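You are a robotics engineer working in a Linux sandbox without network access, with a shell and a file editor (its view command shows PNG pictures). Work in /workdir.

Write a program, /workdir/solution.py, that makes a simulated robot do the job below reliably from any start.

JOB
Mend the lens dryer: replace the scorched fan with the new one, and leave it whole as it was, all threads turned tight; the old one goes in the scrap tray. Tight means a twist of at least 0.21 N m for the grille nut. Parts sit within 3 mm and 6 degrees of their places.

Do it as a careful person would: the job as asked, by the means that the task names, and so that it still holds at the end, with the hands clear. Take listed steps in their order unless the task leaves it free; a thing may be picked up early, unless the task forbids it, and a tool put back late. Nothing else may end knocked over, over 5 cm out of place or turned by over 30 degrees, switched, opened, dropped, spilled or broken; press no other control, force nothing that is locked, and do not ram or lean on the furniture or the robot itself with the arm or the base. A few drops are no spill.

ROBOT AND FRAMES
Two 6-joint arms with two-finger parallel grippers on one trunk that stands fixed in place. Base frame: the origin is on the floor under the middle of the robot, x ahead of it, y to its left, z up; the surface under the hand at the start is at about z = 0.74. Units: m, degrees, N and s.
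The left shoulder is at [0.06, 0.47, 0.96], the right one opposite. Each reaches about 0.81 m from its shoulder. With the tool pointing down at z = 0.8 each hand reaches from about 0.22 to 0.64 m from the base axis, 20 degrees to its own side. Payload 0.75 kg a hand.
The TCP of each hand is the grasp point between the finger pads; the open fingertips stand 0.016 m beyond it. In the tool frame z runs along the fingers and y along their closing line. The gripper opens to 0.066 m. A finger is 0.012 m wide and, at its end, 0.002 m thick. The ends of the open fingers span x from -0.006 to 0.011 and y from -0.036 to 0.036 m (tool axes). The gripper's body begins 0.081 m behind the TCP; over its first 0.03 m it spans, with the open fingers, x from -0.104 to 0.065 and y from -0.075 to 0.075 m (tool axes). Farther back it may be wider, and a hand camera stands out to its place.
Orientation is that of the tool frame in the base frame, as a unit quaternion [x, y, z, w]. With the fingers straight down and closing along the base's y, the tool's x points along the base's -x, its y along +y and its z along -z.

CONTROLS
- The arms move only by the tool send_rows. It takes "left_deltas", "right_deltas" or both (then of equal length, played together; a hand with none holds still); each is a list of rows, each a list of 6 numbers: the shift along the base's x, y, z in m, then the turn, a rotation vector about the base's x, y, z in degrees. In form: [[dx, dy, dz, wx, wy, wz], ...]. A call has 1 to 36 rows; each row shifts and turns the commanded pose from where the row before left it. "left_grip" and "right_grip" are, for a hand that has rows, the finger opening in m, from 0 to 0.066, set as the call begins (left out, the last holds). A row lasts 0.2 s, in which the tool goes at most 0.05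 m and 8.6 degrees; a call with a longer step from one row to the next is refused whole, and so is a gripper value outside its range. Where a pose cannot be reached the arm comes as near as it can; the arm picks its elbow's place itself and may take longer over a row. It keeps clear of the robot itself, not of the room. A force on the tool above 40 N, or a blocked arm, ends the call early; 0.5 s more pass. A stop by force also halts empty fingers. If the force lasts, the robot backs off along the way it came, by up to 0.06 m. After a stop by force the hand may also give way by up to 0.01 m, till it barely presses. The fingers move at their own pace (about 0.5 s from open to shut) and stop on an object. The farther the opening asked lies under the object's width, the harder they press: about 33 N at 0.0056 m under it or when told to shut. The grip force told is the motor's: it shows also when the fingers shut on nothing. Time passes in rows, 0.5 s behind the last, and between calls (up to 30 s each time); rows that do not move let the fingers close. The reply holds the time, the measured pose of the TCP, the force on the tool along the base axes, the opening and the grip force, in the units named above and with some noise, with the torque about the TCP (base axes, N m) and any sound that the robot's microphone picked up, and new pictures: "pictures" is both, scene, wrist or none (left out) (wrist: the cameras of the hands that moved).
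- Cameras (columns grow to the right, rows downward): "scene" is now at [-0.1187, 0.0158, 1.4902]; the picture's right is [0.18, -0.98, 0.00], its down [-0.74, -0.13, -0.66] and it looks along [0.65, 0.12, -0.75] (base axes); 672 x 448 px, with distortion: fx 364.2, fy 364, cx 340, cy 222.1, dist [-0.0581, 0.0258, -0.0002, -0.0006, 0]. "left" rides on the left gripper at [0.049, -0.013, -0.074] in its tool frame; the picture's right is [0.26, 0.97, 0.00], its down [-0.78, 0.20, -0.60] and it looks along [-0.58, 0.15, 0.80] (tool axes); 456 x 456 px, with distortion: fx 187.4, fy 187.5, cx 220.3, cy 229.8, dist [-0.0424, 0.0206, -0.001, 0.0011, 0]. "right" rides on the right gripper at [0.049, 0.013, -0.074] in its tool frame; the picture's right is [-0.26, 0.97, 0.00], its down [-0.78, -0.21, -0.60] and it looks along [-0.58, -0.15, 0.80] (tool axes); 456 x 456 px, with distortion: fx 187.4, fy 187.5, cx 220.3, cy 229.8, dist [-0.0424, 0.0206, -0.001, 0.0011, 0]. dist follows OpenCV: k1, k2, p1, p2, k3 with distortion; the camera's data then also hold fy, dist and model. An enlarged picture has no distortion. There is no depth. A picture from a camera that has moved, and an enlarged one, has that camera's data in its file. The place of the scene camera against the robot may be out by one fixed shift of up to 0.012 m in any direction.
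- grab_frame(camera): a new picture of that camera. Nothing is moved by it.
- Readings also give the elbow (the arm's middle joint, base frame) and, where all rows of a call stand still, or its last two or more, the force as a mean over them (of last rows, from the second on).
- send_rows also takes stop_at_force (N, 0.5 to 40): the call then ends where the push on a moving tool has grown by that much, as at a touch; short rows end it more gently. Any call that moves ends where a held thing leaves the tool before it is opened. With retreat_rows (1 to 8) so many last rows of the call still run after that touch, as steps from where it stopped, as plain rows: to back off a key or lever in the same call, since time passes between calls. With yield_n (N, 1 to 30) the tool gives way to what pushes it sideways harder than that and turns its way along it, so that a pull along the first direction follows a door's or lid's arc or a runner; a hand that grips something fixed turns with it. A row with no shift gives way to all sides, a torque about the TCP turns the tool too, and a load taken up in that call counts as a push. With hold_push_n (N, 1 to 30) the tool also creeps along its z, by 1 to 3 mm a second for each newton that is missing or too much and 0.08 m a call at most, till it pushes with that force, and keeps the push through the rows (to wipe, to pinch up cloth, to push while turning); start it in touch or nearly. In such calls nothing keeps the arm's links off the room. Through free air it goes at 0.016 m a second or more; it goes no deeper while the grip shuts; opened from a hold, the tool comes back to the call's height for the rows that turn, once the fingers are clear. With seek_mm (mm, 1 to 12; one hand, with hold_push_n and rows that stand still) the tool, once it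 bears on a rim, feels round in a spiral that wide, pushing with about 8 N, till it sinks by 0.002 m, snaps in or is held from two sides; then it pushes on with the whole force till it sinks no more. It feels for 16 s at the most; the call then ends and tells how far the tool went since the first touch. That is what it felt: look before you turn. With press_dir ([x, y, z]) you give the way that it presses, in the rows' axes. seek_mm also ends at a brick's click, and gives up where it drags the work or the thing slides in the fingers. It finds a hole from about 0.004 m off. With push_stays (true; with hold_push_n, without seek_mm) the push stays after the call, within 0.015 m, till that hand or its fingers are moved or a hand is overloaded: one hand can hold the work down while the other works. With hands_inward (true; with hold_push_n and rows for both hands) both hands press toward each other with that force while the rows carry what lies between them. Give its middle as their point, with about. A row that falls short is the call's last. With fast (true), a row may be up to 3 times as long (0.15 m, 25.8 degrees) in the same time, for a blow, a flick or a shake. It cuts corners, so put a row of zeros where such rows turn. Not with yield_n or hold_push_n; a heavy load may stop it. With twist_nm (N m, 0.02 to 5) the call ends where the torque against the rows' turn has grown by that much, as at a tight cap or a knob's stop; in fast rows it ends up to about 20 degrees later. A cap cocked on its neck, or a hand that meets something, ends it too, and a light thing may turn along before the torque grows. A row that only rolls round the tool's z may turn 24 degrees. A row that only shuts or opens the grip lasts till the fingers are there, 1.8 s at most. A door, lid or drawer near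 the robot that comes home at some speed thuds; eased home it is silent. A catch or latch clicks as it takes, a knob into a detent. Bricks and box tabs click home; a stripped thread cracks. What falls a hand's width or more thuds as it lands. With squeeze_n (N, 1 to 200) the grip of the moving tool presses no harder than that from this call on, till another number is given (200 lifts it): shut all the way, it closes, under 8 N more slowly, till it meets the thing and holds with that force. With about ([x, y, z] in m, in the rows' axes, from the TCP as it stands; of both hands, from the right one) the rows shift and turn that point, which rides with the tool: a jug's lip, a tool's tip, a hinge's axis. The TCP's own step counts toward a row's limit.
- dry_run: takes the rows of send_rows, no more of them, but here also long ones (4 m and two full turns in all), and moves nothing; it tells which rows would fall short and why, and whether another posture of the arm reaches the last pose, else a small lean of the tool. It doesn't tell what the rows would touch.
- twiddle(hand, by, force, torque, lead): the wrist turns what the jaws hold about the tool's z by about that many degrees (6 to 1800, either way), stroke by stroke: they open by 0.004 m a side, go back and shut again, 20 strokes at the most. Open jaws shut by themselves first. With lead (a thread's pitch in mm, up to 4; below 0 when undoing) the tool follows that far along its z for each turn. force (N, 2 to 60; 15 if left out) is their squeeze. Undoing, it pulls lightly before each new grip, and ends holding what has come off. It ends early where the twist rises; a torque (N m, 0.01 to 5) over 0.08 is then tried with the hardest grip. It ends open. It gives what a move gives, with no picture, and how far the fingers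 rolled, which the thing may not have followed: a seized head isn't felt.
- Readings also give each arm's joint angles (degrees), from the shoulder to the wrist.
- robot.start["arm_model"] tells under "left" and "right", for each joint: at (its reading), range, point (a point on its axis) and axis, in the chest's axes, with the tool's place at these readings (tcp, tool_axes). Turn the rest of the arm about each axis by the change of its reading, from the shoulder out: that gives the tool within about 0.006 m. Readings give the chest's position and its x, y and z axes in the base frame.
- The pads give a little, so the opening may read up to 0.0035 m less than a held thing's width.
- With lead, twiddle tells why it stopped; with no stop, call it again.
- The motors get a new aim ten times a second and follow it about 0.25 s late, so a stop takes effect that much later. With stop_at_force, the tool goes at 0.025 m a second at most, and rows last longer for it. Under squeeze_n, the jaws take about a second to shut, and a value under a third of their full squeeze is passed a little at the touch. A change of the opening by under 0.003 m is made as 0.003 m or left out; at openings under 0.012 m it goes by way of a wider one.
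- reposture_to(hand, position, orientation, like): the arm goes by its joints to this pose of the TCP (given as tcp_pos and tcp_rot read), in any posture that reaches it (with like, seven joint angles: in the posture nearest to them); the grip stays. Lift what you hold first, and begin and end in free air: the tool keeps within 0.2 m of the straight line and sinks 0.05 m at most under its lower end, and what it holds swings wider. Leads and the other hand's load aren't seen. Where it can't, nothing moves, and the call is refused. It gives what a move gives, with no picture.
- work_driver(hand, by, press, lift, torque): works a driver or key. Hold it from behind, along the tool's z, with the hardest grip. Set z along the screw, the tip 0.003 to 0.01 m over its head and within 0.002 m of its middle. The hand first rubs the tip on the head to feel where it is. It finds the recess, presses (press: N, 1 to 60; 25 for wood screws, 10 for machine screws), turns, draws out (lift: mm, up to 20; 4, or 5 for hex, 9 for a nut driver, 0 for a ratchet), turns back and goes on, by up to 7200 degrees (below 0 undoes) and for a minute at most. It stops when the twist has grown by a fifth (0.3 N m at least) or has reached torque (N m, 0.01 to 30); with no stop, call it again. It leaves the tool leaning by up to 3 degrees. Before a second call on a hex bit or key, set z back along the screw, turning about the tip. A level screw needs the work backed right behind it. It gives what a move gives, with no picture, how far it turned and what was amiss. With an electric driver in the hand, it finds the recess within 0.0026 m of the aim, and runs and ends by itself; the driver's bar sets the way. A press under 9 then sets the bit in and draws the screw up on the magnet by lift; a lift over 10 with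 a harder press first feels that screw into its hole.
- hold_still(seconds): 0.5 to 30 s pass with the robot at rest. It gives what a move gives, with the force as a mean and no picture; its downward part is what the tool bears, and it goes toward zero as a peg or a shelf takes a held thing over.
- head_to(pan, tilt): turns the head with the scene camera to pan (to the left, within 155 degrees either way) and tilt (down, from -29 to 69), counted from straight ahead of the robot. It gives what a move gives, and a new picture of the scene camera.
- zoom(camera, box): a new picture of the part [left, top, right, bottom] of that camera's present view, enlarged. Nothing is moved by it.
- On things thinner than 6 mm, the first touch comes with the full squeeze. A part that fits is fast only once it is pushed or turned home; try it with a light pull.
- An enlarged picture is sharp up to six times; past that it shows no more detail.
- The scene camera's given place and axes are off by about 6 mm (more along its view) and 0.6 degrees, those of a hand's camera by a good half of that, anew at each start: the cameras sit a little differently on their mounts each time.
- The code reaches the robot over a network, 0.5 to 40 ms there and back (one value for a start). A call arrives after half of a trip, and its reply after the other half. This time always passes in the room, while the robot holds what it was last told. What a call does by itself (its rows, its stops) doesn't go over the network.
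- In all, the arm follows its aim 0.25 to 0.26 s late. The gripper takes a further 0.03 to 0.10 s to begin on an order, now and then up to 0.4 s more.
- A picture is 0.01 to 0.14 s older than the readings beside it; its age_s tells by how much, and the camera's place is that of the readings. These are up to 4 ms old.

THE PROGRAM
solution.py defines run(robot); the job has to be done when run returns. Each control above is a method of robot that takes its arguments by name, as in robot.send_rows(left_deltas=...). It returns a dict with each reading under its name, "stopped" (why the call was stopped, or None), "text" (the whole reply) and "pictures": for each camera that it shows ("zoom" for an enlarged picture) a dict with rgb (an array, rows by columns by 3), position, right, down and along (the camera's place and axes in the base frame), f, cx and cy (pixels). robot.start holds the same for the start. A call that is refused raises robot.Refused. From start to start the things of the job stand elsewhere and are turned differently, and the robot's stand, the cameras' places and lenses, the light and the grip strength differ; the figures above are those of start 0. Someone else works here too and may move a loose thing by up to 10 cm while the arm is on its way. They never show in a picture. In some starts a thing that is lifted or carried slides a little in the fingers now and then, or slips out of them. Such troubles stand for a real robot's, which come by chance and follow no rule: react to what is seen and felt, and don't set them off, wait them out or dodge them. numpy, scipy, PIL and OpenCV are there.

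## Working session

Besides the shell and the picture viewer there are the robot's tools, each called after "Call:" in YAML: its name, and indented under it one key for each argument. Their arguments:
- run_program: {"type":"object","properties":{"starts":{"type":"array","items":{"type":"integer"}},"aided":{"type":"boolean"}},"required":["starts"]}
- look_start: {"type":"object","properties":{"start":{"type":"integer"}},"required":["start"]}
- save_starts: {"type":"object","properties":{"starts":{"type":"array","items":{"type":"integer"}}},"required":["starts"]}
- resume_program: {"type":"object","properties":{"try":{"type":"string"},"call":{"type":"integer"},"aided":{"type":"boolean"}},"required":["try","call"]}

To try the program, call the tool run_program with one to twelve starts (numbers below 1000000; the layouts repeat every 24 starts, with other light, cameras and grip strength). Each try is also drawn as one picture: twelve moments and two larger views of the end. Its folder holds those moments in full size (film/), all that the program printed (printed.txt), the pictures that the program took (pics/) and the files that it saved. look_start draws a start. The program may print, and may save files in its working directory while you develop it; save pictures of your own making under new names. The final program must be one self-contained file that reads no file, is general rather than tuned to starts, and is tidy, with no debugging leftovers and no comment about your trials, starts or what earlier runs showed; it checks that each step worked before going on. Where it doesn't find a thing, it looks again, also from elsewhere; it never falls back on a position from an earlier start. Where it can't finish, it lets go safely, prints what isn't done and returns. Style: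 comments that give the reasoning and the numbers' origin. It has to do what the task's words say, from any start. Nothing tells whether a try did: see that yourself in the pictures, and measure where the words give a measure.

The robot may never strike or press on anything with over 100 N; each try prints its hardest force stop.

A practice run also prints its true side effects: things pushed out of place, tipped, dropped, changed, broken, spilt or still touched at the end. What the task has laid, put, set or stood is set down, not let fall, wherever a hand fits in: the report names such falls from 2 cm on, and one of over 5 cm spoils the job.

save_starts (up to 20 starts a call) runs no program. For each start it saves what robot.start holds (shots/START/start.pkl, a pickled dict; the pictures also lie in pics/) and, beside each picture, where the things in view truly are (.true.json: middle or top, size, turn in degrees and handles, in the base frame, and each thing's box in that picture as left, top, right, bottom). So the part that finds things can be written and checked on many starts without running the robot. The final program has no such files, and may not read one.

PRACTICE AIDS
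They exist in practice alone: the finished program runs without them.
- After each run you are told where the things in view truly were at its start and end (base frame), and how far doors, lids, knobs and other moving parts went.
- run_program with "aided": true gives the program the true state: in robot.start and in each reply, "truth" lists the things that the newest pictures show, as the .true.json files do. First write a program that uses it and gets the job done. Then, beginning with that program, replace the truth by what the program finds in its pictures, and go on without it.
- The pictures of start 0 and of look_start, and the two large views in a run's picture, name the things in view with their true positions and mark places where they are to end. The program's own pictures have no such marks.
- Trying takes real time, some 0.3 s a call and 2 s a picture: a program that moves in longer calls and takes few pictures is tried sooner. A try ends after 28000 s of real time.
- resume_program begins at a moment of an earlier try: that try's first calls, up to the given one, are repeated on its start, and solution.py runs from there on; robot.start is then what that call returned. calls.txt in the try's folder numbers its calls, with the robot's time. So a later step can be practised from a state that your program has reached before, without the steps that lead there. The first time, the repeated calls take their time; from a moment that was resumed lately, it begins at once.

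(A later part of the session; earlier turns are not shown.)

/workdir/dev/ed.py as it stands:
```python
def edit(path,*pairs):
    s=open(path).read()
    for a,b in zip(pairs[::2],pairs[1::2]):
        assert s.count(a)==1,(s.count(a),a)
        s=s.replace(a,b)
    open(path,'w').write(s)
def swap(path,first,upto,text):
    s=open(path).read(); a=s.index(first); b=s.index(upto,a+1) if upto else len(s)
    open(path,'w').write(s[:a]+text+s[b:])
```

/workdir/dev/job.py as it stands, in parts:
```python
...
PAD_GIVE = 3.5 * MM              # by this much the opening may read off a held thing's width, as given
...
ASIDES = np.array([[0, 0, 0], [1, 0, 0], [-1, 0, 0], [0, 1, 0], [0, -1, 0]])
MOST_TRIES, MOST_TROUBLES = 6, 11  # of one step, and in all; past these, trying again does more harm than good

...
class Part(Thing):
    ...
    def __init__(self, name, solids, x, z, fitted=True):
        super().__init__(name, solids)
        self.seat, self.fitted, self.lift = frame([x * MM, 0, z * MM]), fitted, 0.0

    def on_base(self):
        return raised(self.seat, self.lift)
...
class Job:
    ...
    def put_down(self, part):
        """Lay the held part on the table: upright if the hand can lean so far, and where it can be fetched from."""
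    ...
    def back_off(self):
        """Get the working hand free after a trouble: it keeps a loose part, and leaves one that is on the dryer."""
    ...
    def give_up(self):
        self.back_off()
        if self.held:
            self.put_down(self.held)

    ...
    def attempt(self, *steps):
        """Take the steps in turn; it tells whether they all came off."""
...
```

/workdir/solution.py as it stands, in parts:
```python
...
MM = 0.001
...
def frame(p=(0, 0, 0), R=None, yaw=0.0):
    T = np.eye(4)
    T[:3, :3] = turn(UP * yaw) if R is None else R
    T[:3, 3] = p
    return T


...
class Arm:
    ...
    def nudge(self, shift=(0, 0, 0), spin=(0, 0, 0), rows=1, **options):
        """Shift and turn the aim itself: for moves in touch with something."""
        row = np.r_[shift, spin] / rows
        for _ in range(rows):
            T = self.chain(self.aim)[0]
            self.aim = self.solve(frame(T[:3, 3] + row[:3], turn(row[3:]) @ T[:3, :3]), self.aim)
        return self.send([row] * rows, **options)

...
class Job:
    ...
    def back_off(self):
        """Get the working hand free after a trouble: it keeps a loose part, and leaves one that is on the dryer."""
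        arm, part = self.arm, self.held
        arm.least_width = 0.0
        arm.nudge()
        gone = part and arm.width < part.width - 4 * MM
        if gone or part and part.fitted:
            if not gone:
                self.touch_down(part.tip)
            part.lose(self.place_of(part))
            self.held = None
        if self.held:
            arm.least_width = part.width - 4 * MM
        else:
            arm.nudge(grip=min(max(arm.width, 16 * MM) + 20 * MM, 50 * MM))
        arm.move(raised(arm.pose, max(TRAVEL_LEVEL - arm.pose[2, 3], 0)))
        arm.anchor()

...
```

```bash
        options = [(sum(self.approach(arm, part, grasp, place)[0] for place in places), arm, grasp)
                   for arm in self.arms for grasp in part.grasps(leans or part.leans)]
        cost, arm, grasp = min(options, key=lambda option: option[0])
        return (arm, grasp) if np.isfinite(cost) else None

    def free_spot(self, part, R, users):
        """A pose, turned so, on the bare table near the dryer, where each (arm, grasp) of the users gets at it."""
        cells = CELLS[::5, ::5].reshape(-1, 3)
        rims = cells[:, None] + np.vstack([part.outline, part.outline / 2]) @ R.T
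        room = lookup(self.room, rims).min(1) + 10 * MM
        for solids, T in self.bodies([part]):
            local = apply(inv(T), rims.reshape(-1, 3))
            for shape in solids[0].shapes:
                room = np.minimum(room, shape.distance(local).reshape(len(cells), -1).min(1))
        # An open finger needs 2 cm beside the part; up to 4.5 cm are worth a longer way.
        way = np.linalg.norm(cells[:, :2] - self.base.pose[:2, 3], axis=1)
        remote = (way + 5 * np.maximum(45 * MM - room, 0)) / (40 * MM)
        best = np.inf, None
        for k in np.argsort(remote):
            if room[k] > 20 * MM and remote[k] < best[0]:
                place = frame(cells[k]) @ part.lying(R)
                cost = remote[k] + sum(self.approach(arm, part, grasp, place)[0] for arm, grasp in users)
                if cost < best[0]:
                    best = cost, place
        if best[1] is None:
            raise Trouble(f"there is no room to lay the {part.name} down")
        return best[1]

    # Handling

    def park(self, arm):
        """Put the hand up ahead of its shoulder, out of the other's way and of the head's view."""
        if not arm.parked:
            arm.travel(frame([0.3, arm.shoulder[1], 1.0], tool_down(0)), TRAVEL_LEVEL)
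            arm.parked = True

    def take_turn(self, arm):
        """Only one arm at a time is over the table."""
        if arm is not self.arm:
            self.park(self.arm)
        self.arm, arm.parked = arm, False

    def hover(self, arm, tool, thing=None, **options):
        """Bring the hand over a tool pose, above all that stands there, and look at the thing."""
        self.take_turn(arm)
        near = np.linalg.norm((tool - arm.pose)[:2, 3]) < 0.13  # no farther than from stud to stud
        arm.travel(raised(tool, LOOK_LEVEL - tool[2, 3]), LOOK_LEVEL if near else TRAVEL_LEVEL, **options)
        if thing:
            self.see(thing, 25 * MM)

    def register(self, arm):
        """The dryer stands level, so a first look at it shows an arm's error against the places that the head saw."""
        if not arm.calibrated:
            place = self.base.upright(self.base.pose)
            R = tool_down(arm.facing(place[:3, 3]))
            self.hover(arm, frame(place[:3, 3] + 30 * MM * R[:, 0], R), self.base)
            arm.calibrate(place @ inv(self.base.pose) @ arm.pose)
            note('   offsets', arm.offsets / DEG, arm.shift / MM)
            self.base.put(place)

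    def come_down(self, thing, goal):
        """Lower the open fingers to goal(), which follows the thing: that is measured once more just above it."""
        arm = self.arm
        for height in 22 * MM, 0:
            if np.linalg.norm((goal() - arm.pose)[:2, 3]) > 8 * MM:
                arm.move(raised(goal(), arm.pose[2, 3] - goal()[2, 3]))
            arm.move(raised(goal(), height), 0.1 if height else 0.03)
            if height:
                self.see(thing)

    def grip(self, part, tool):
        arm = self.arm
        if not (arm.settle(tool, PAD, 1.2 * MM) or arm.settle(raised(tool, 3.5 * MM), PAD, 1.2 * MM)):
            raise Trouble(f"the fingers met something on their way to the {part.name}")
        arm.relax()
        arm.nudge(grip=0)
        if abs(arm.width - part.width) > PAD_GIVE:
            part.lose(self.place_of(part))
            raise Trouble(f"the fingers did not close on the {part.name}")
        arm.least_width = part.width - PAD_GIVE - 0.5 * MM

    def take(self, part):
        """Make the gripped part the held one, and lift it clear if it lies on the dryer."""
        self.hold, self.held = inv(self.arm.pose) @ self.place_of(part), part
        show(self.arm, 'gripped')
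        part.fitted, part.lift = self.place_of(part)[2, 3] > TABLE + 25 * MM, part.first_lift
        if part.fitted:
            self.draw_off(part)
        part.fitted, part.askew, part.pose = False, False, None

    def let_go(self, part):
        self.arm.nudge(grip=part.opening)
        self.held = None

    def pick(self, part, arm, grasp):
        thing = self.base if part.fitted else part
        tool = self.tool_for(arm, part, grasp, self.place_of(part))
        grasp = inv(self.place_of(part)) @ tool
        self.hover(arm, tool, None if part.askew else thing, grip=part.opening)
        self.come_down(thing, lambda: self.place_of(part) @ grasp)
        self.grip(part, self.place_of(part) @ grasp)
        self.take(part)

    def level(self, part):
        """A plate that cants by 4 degrees jams on its studs: swing it level about the hole far from the hand."""
        place, tool = self.place_of(part), self.arm.pose
        pivot = max(apply(place, part.holes), key=lambda hole: np.linalg.norm(hole - tool[:3, 3]))
        self.arm.move(frame(pivot, turn(np.cross(place[:3, 2], UP))) @ frame(-pivot) @ tool, 0.02)

    def draw_off(self, part):
        """Lift the held part off its studs or shaft. A pull of 13 N would tip the dryer, so the steps are short."""
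        arm = self.arm
        for _ in range(1 if part in self.nuts else 4):  # a nut that holds needs more turns, not more pulls
            for _ in range(12):
                height = self.over_tips(part).max()
                if height > 3 * MM or arm.force[2] < -CAUGHT:
                    break
                arm.slide(min(5 * MM - height, 12 * MM))
                show(arm, 'draw')
            if arm.force[2] < -CAUGHT:
                arm.unload(-1)
            self.see(self.base)
            note_rel(self, 'drawn')
            if self.over_tips(part).max() > -1 * MM:
                return
            self.level(part)
        raise Trouble(f"the {part.name} does not come off")

    def touch_down(self, travel):
        """Sink till something bears the held part: the force rises, or the hand falls behind its aim."""
        arm = self.arm
        start, borne = arm.pose[2, 3], np.clip(arm.force[2], DRAG - 1, DRAG) + 4
        for sunk in np.arange(0, travel, 3 * MM):
            if arm.force[2] > borne or arm.pose[2, 3] > start - sunk + 5 * MM:
                return
            arm.slide(-3 * MM)
            show(arm, 'sink')
        raise Trouble(f"nothing bears the {self.held.name}")

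    def lay(self, part, place, thing=None):
        """Set the held part down at a place on the table, or in a thing that stands there, and see how it lies."""
        arm = self.arm
        tool = self.tool_for(arm, part, inv(self.hold), place)
        place = tool @ self.hold
        if thing:
            offset = inv(thing.pose) @ place
            self.hover(arm, tool, thing)
            place = thing.pose @ offset
        else:
            self.hover(arm, tool)
            self.see_held(*arm.shot())
        tool = place @ inv(self.hold)
        arm.move(raised(tool, 20 * MM))
        if arm.pose[2, 3] < tool[2, 3] + 35 * MM:
            arm.move(raised(tool, 9 * MM), 0.03)
            self.touch_down(35 * MM)
        note('      laid at %.1f' % ((arm.pose[2, 3] - tool[2, 3]) / MM))
        if arm.pose[2, 3] > tool[2, 3] + 10 * MM:
            raise Trouble(f"something is in the way where the {part.name} was to lie")
        part.pose = part.last = self.place_of(part)
        self.let_go(part)
        arm.move(raised(arm.pose, 45 * MM))
        if place[2, 2] > np.cos(5 * DEG):
            self.see(part)
        else:
            part.lose(part.pose)  # set down on an edge, it has tipped on to a face

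    def enter(self, part, seat):
        """Get the tips of the studs or the shaft into the held part's holes: as measured twice, then a little aside."""
        def goal(height):
            return self.base.pose @ frame(aside + UP * (part.tip - seat[2, 3] + height)) @ seat @ inv(self.hold)

        arm = self.arm
        for aside in [ASIDES[0], *ASIDES * 1.5 * MM]:
            for height, speed in (12 * MM, 0.06), (4 * MM, 0.02):
                arm.move(goal(height), speed)
                self.see(self.base)
            point = apply(self.hold, part.holes.mean(0))
            arm.settle(goal(3 * MM), point, 0.9 * MM)
            note_rel(self, 'aligned')
            # The joints slip by jerks, so the way down is steered in short steps.
            for _ in range(6):
                height = self.over_tips(part).mean()
                if height < -1 * MM:
                    break
                arm.steer(goal(height), point, 1.5 * MM)
                note_rel(self, 'sink')
            arm.slide(-6 * MM)
            self.see_held(*arm.shot())
            note_rel(self, 'entered')
            if self.over_tips(part).max() < -3.5 * MM:
                return
            arm.unload()
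        raise Trouble(f"the {part.name} does not go on")

    def slide_down(self, part, level):
        """Lower the held part along its studs or shaft till its foot is at a level over the table, or it catches."""
        for _ in range(12):
            way = part.tip + self.over_tips(part).mean() - level
            if way < 2 * MM or self.arm.force[2] > CAUGHT:
                break
            self.arm.slide(-min(way, 12 * MM))
            note_rel(self, 'down')

    def thread(self, part):
        """Lower the held part over its studs or shaft till its seat, or a nut's thread, bears it."""
        arm = self.arm
        tool = self.tool_for(arm, part, inv(self.hold), self.goal_of(part))
        seat = frame(part.seat[:3, 3], yaw=heading_of((inv(self.base.pose) @ tool @ self.hold)[:3, 0]))
        self.hover(arm, tool, self.base)
        self.enter(part, seat)
        part.fitted = True
        # A plate's holes may catch on the studs' shoulders. It is wiggled there, and wherever else it stops.
        snag, rest = STUD_SHOULDER if part in self.plates else None, seat[2, 3] + part.first_lift
        for _ in range(5):
            if snag:
                self.slide_down(part, snag - 5 * MM)
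                arm.wiggle(PAD)
                note_rel(self, 'wiggled')
            self.slide_down(part, rest + 2.5 * MM)
            self.see_held(*arm.shot())
            snag = part.tip + self.over_tips(part).max()
            if snag < rest + 8 * MM:
                self.touch_down(20 * MM)
                return
            note_rel(self, 'SNAG')
            arm.unload()
            self.level(part)
        self.draw_off(part)
        part.fitted = False
        raise Trouble(f"the {part.name} catches on its way down")

    # Nuts

    def stroke_start(self, arm, nut, roll):
        """The tool's pose round a fitted nut, with the wrist rolled so far from its middle."""
        place = self.place_of(nut)[:3, 3]
        return frame(place, yaw=arm.facing(place) + roll) @ nut.grasps([0])[0]

    def reach_round(self, nut, roll):
        choice = self.choose(nut, self.place_of(nut))
        if choice is None:
            raise Trouble(f"no hand gets at the {nut.name}")
        arm = choice[0]
        self.hover(arm, self.stroke_start(arm, nut, roll), self.base, grip=nut.opening)
        self.come_down(self.base, lambda: self.stroke_start(arm, nut, roll))
        return arm

    def grip_for_stroke(self, nut, roll, origin):
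        """Look and grip. A nut off the roll's axis cranks the dryer along, so each grip leans back to its origin."""
        self.see(self.base)
        back = (origin - self.place_of(nut))[:3, 3] * [0.25, 0.25, 0]
        back = unit(back) * min(np.linalg.norm(back), 1.8 * MM)
        self.grip(nut, frame(back) @ self.stroke_start(self.arm, nut, roll))

    def unscrew(self, nut):
        """Turn the nut up its thread and half a stroke more, and lift it off."""
        arm, rise = self.reach_round(nut, -STROKE / 2), PITCH * STROKE / (2 * np.pi)
        nut.snug, nut.twist, nut.lift = False, 0.0, min(nut.lift, THREAD - rise)
        origin = self.place_of(nut)
        while nut.lift <= THREAD:
            self.grip_for_stroke(nut, -STROKE / 2, origin)
            arm.roll(STROKE, rise)
            show(arm, 'turned')
            nut.lift += rise
            self.let_go(nut)
            arm.roll(-STROKE, step=20 * DEG)
        self.grip_for_stroke(nut, -STROKE / 2, origin)
        arm.roll(STROKE / 2)
        self.take(nut)

    def screw_down(self, nut):
        """Turn the nut till the twist rises to half of tight, and see that it is the grille that stops it."""
        arm, rise = self.reach_round(nut, STROKE / 2), PITCH * STROKE / (2 * np.pi)
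        origin = self.place_of(nut)
        for _ in range(round(1.5 * THREAD / rise)):
            self.grip_for_stroke(nut, STROKE / 2, origin)
            stopped = arm.roll(-STROKE, -rise, twist_nm=0.12)
            show(arm, 'turned')
            self.let_go(nut)
            if stopped:
                arm.move(raised(arm.pose, LOOK_LEVEL - arm.pose[2, 3]))
                arm.anchor()
                nut.lift = 0.0
                nut.snug = self.is_seated(nut)
                break
            nut.lift = max(nut.lift - rise, rise)
            arm.roll(STROKE, step=20 * DEG)
        if not nut.snug:
            nut.lift = THREAD / 2
            raise Trouble(f"the {nut.name} does not run down to the grille")

    def tighten(self, nut):
        """Turn on in small steps, measuring the twist over what the wrist's own friction reads with open fingers."""
        arm, idle, twists = self.reach_round(nut, 80 * DEG), [], []
        for _ in range(4):
            arm.roll(-5 * DEG)
            idle.append(arm.twist)
        self.see(self.base)
        self.grip(nut, self.stroke_start(arm, nut, 60 * DEG))
        for _ in range(50):
            arm.roll(-2.5 * DEG)  # on a seated nut that adds about 0.04 N m
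            twists.append(arm.twist - np.mean(idle))
            nut.twist = max(nut.twist, sum(twists[-2:]) / 2)
            slipping = sum(twist > 0.2 for twist in twists[-9:]) == 9  # high for long, yet no higher
            if nut.twist > TIGHTEN_TO or slipping:
                break
        note('   twists', np.round(idle, 2).tolist(), np.round(twists, 2).tolist())
        self.let_go(nut)
        if nut.twist < TIGHT:
            nut.snug = False
            raise Trouble(f"the {nut.name} takes a twist of only {nut.twist:.2f} N m")

    # A stud may stand beyond both arms' upright reach. Then the dryer is drawn nearer, and put back at the end.

    def shortfall(self, nut, shift=0.0):
        """By how much the better arm fails to reach over the nut's stud, were the dryer shifted lengthwise."""
        tool = self.base.pose @ frame([shift + nut.seat[0, 3], 0, nut.tip + 5 * MM]) @ nut.grasps([0])[0]
        return min(arm.stretch(tool) for arm in self.arms)

    def draw_dryer(self, shift):
        """Slide the dryer lengthwise by its nearer nut; that way it neither tips nor twists the nut."""
        nut = min((nut for nut in self.nuts if nut.fitted), key=self.shortfall)
        arm = self.reach_round(nut, 0)
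        self.grip(nut, self.stroke_start(arm, nut, 0))
        way = frame(self.base.pose[:3, 0] * (shift + np.sign(shift) * 4 * MM))  # the arm gives that much under the drag
        arm.move(way @ arm.pose, 0.02)
        show(arm, 'drawn')
        self.let_go(nut)
        self.base.put(way @ self.base.pose)
        self.hover(arm, arm.pose, self.base)

    def bring_in_reach(self, nut):
        """Draw the dryer as little as will do, with a margin for its creeping while the nut is turned."""
        margin = 12 * MM
        shifts = [shift for shift in np.arange(-90, 91, 5) * MM
                  if abs(shift) > margin and self.shortfall(nut, shift) < -margin]
        if not (shifts and any(other.fitted for other in self.nuts)):
            raise Trouble(f"the {nut.name}'s stud is out of reach")
        self.draw_dryer(min(shifts, key=abs))

    def way_home(self):
        return apply(inv(self.base.pose), self.home)[0]

    def put_back(self, _):
        self.draw_dryer(self.way_home())

    # The steps of the job

    def pick_up(self, part):
        """Take a part however it lies, from as near to its top side as a hand gets; laying it down then rights it."""
        for lean in 0, 15, 35, 70, 80, 90, 100, 110, 143, 160, 180:
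            if choice := self.choose(part, self.place_of(part), leans={lean, -lean}):
                self.pick(part, *choice)
                return
        raise Trouble(f"no hand gets at the {part.name}")

    def put_down(self, part):
        """Lay the held part on the table: upright if the hand can lean so far, and where it can be fetched from."""
        arm, grasp, view = self.arm, inv(self.hold), self.glance()
        for thing in self.loose():
            self.find(thing, *view)
        users, tilt = [(arm, grasp)], lean_of(grasp) - MOST_LEAN
        R = turn(UP * heading_of(self.place_of(part)[:3, 0]))
        if tilt > 0:
            R = turn(UP * arm.facing(self.base.pose[:3, 3])) @ turn([tilt, 0, 0])
        elif self.approach(arm, part, grasp, self.goal_of(part))[1] is None:
            users += filter(None, [self.choose(part, self.goal_of(part))])
        place, room = self.free_spot(part, R, users), self.room
        # The spot counts as blocked till the part lies there, so that after a trouble another one is tried.
        self.room = np.minimum(room, np.linalg.norm(CELLS - place[:3, 3], axis=-1) - 20 * MM)
        self.lay(part, place)
        self.room = room

    def bring(self, part):
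        """Take a part to its goal. If no one hand reaches both places, it is first handed on by way of the table."""
        choice = self.choose(part, self.place_of(part), self.goal_of(part))
        if choice is None:
            self.pick_up(part)
        elif part is self.old:
            self.pick(part, *choice)
            self.lay(part, self.goal_of(part), self.tray)
            self.scrapped = self.is_in_tray(part)
        else:
            self.pick(part, *choice)
            self.thread(part)
            self.let_go(part)
            self.arm.slide(20 * MM, 0.05)
            self.hover(self.arm, self.arm.pose)
            if not self.is_seated(part):
                part.lose(self.place_of(part))
                raise Trouble(f"the {part.name} has not gone down to its place")

    def check(self, _):
        """A last look at the whole dryer, and at the scorched fan, which someone may have moved in the meantime."""
        self.scrapped = False
        self.survey()
        self.scrapped = self.checked = self.is_in_tray(self.old)

    def next_step(self):
        """What is to be done next, and to which thing; None when the job is done."""
        if self.held:
            return self.put_down, self.held
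        for part in sorted(self.parts, key=lambda part: part.lost):
            if part.askew:
                return self.locate if part.lost else self.pick_up, part
        # The nearer nut comes off last and goes on first, since it is the handle to draw the dryer by.
        near, far = sorted(self.nuts, key=self.shortfall)
        if self.old.fitted:
            for nut in far, near:
                if nut.fitted:
                    return self.unscrew if self.shortfall(nut) < 0 else self.bring_in_reach, nut
            for plate in reversed(self.plates):
                if plate.fitted:
                    return self.pick_up, plate
        if not self.scrapped:
            return self.bring, self.old
        for part in [self.new] + self.plates:
            if not part.fitted:
                return self.bring, part
        for nut in sorted([near, far], key=lambda nut: not nut.fitted):
            if not nut.snug:
                if self.shortfall(nut) > 0:
                    return self.bring_in_reach, nut
                return self.screw_down if nut.fitted else self.bring, nut
        if far.twist < TIGHT:
            return self.tighten if self.shortfall(far) < 0 else self.bring_in_reach, far
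        # The dryer may end 5 cm from its place. It goes back from a third of that on, if the hand can follow.
        if abs(self.way_home()) > 18 * MM and self.shortfall(near, self.way_home()) < -5 * MM:
            return self.put_back, self.base
        if near.twist < TIGHT:
            return self.tighten, near
        return None if self.checked else (self.check, self.base)

    def work(self):
        self.survey()
        for arm in self.arms:
            self.register(arm)
        while (step := self.next_step()) and self.tries.count(step) < MOST_TRIES:
            note_step(self, step)
            self.tries.append(step)
            action, thing = step
            action(thing)

    # Troubles

    def back_off(self):
        """Get the working hand free after a trouble: it keeps a loose part, and leaves one that is on the dryer."""
        arm, part = self.arm, self.held
        least_width, arm.least_width = arm.least_width, 0.0
        arm.nudge()
        gone = not 0 < least_width < arm.width
        if part and (gone or part.fitted):
            if not gone:
                self.touch_down(part.tip)
            part.lose(self.place_of(part))
            self.held = None
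        if self.held:
            arm.least_width = least_width
        else:
            arm.nudge(grip=np.clip(arm.width + 20 * MM, Fan.opening, Nut.opening))
        arm.move(raised(arm.pose, max(TRAVEL_LEVEL - arm.pose[2, 3], 0)))
        arm.anchor()

    def give_up(self):
        self.back_off()
        if self.held:
            self.put_down(self.held)

    def set_down_here(self):
        """The last resort for a part that is still in the hand: sink till something bears it, and only then open."""
        self.touch_down(self.place_of(self.held)[2, 3] - TABLE + 20 * MM)
        self.let_go(self.held)

    def undone(self):
        """What is still missing of the job."""
        missing = [] if self.scrapped else [f"the {self.old.name} is not in the {self.tray.name}"]
        missing += [f"the {part.name} is not fitted" for part in self.parts if part is not self.old and not part.fitted]
        return missing + [f"the {nut.name} was not turned tight" for nut in self.nuts if nut.twist < TIGHT]

    def attempt(self, *steps):
        """Take the steps in turn; it tells whether they all came off."""
        try:
            for step in steps:
                step()
        except (Trouble, self.robot.Refused, np.linalg.LinAlgError) as trouble:
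            note(tag(), 'TROUBLE')
            print(f"Trouble: {trouble}.")
            return False
        return True

    def run(self):
        ended = self.attempt(self.work) or any(self.attempt(self.back_off, self.work) for _ in range(MOST_TROUBLES))
        if self.held or not ended:
            self.attempt(self.give_up)
        if self.held:
            self.attempt(self.set_down_here)
        for arm in sorted(self.arms, key=lambda arm: arm is not self.arm):
            self.attempt(lambda: self.park(arm))
        for item in self.undone():
            print(f"Not done: {item}.")
        if not self.undone():
            print("The dryer is mended; its nuts bore {:.2f} and {:.2f} N m.".format(*(nut.twist for nut in self.nuts)))
        note(tag(), 'END t%.0f' % LOG[-1][2]['time'], self.checked)


def run(robot):
    Job(robot).run()
E
python3 - <<'E'
import sys; sys.path.insert(0,'/workdir/dev')
from ed import *
edit('/workdir/dev/job.py', "STROKE = 324 * DEG               #", "PAD_GIVE = 3.5 * MM              # by this much the opening may read off a held thing's width, as given\nSTROKE = 324 * DEG               #")
edit('/workdir/dev/devlib.py',
"def note_fit(f, edges, miss, sure): f.edges, f.miss, f.sure, f.good = edges, miss, sure, (sure > 0.3) & (np.abs(miss) < 1.5)",
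"""LAST = []
def note_fit(edges, miss, sure): LAST[:] = [edges, miss, sure]
_fit_init = Fit.__init__
def _fit(f, T, H, good=None):
    _fit_init(f, T, H, (False,) if good is None else good)
    if good is not None: f.edges, f.miss, f.sure, f.good = *LAST, good
Fit.__init__ = _fit
_pic_init = Picture.__init__
def _pic(p, data, white=(1, 1, 1)): _pic_init(p, data, white); p.rgb = data['rgb']
Picture.__init__ = _pic""",
"'t%.0f' % j.arm.reply['time'])", "'t%.0f' % LOG[-1][2].get('time', 0))",
"'Tz %.2f' % arm.torque[2]", "'Tz %.2f' % arm.twist",
"'parts', 'room', 'leeway')}", "'parts', 'room', 'leeway', 'tries')}",
"a.__dict__.update(x); a.robot = robot", "a.__dict__.update(x); a.robot = robot; a.lead = x.get('wound', a.lead)",
"j.__dict__.update(s['rest']);", "j.__dict__.update(s['rest']); j.tries = [];")
E
cat > final.sh <<'E'
#!/bin/bash
# the finished file: no notes, no devlib
cd /workdir/dev; cat vis.py table.py arm.py job.py | grep -vE '^\s*(note[a-z_]*|show)\(' > ${1:-../solution.py}; python3 -m py_compile ${1:-../solution.py}; awk 'length>120{print FILENAME": "FNR": "length}' ${1:-../solution.py}
E
chmod +x final.sh; sed -i 's/vis.py arm.py table.py job.py/vis.py table.py arm.py job.py/' build.sh; sed -i "s/('vis','arm','table','job','devlib')/('vis','table','arm','job','devlib')/" off.py
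./final.sh /tmp/fin.py; wc -l /tmp/fin.py
cat > replay.py <<'E'
# replay.py FILE RUN : feed a try's logged replies to a program, and tell where its calls first differ
import sys,glob,pickle,numpy as np,importlib.util,time
sp=importlib.util.spec_from_file_location('sol',sys.argv[1]); sol=importlib.util.module_from_spec(sp); sp.loader.exec_module(sol)
class Stop(BaseException): pass
for r in sys.argv[2:]:
    L=pickle.load(open(glob.glob('/workdir/runs/'+r+'*')[0]+'/log.pkl','rb')); n=[0]; worst=[0]
    class R:
        start=L[0][2]
        class Refused(Exception): pass
        def __getattr__(s,name):
            def f(**k):
                n[0]+=1
                if n[0]>=len(L): raise Stop('log ends; next %s'%name)
                nm,kk,o=L[n[0]]
                if nm!=name or set(k)!=set(kk): raise Stop('%s %s instead of %s %s'%(name,list(k),nm,list(kk)))
                for a in k:
                    if isinstance(k[a],str): ok=k[a]==kk[a]
                    else:
                        ok=np.shape(k[a])==np.shape(kk[a])
                        if ok: e=np.abs(np.array(k[a])-kk[a]).max(); worst[0]=max(worst[0],e); ok=e<0.05
                    if not ok: raise Stop('%s differs: %s %s'%(a,str(k[a])[:150],str(kk[a])[:150]))
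                return o
            return f
    t=time.time()
    try: sol.run(R()); m='returned'
    except Stop as e: m=e
    print(r,'call',n[0],'of',len(L),m,'worst %.2g'%worst[0],'%.0fs'%(time.time()-t))
E
(timeout 560 python3 replay.py /tmp/fin.py 045_start136 045_start133 > /tmp/a.txt 2>&1 &  timeout 560 python3 replay.py /tmp/fin.py 045_start138 045_start134 > /tmp/b.txt 2>&1; wait); tail -n 12 /tmp/a.txt /tmp/b.txt | cut -c1-420
```

```text
1816 /tmp/fin.py
==> /tmp/a.txt <==
Trouble: the left arm was stopped: stopped in row 5 (left hand): the held thing left the tool; the commanded pose is now the measured one.
045_start136 call 734 of 734 log ends; next head_to worst 4.3e-07 129s
Trouble: the left arm was stopped: stopped in row 1 (left hand): the held thing left the tool; the commanded pose is now the measured one.
045_start133 call 659 of 659 log ends; next head_to worst 6e-07 50s

==> /tmp/b.txt <==
Trouble: the left arm was stopped: stopped in row 9 (left hand): the held thing left the tool; the commanded pose is now the measured one.
Trouble: the new fan is not where it was.
045_start138 call 716 of 716 log ends; next head_to worst 5.5e-08 150s
Trouble: the second grille nut is not where it was.
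045_start134 call 699 of 699 log ends; next head_to worst 2.3e-07 102s
```

```bash
cd /workdir/dev; python3 - <<'E'
from ed import *
edit('job.py',
"""        least_width, arm.least_width = arm.least_width, 0.0
        arm.nudge()
        gone = not 0 < least_width < arm.width
        if part and (gone or part.fitted):
""","""        arm.least_width = 0.0
        arm.nudge()
        gone = part and arm.width < part.least_width
        if gone or part and part.fitted:
""",
"            arm.least_width = least_width\n","            arm.least_width = part.least_width\n",
"arm.least_width = part.width - PAD_GIVE - 0.5 * MM","arm.least_width = part.least_width",
"""frame([x * MM, 0, z * MM]), fitted, 0.0
""","""frame([x * MM, 0, z * MM]), fitted, 0.0
        self.least_width = self.width - PAD_GIVE - 0.5 * MM
""",
"""    def give_up(self):
        self.back_off()
        if self.held:
            self.put_down(self.held)

""","",
"""        if self.held or not ended:
            self.attempt(self.give_up)
""","""        if not ended:
            self.attempt(self.back_off)
        if self.held:
            self.attempt(self.survey, lambda: self.put_down(self.held))
""",
"MOST_TRIES, MOST_TROUBLES = 6, 11","MOST_TRIES, MOST_TROUBLES = 9, 11")
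E
./final.sh; python3 -m pyflakes ../solution.py 2>&1 | head; grep -nE 'note|tag\(|truth|show\(|LOG' ../solution.py; cp ../solution.py final_v1.py
```

```text
python3.13: No module named pyflakes
```

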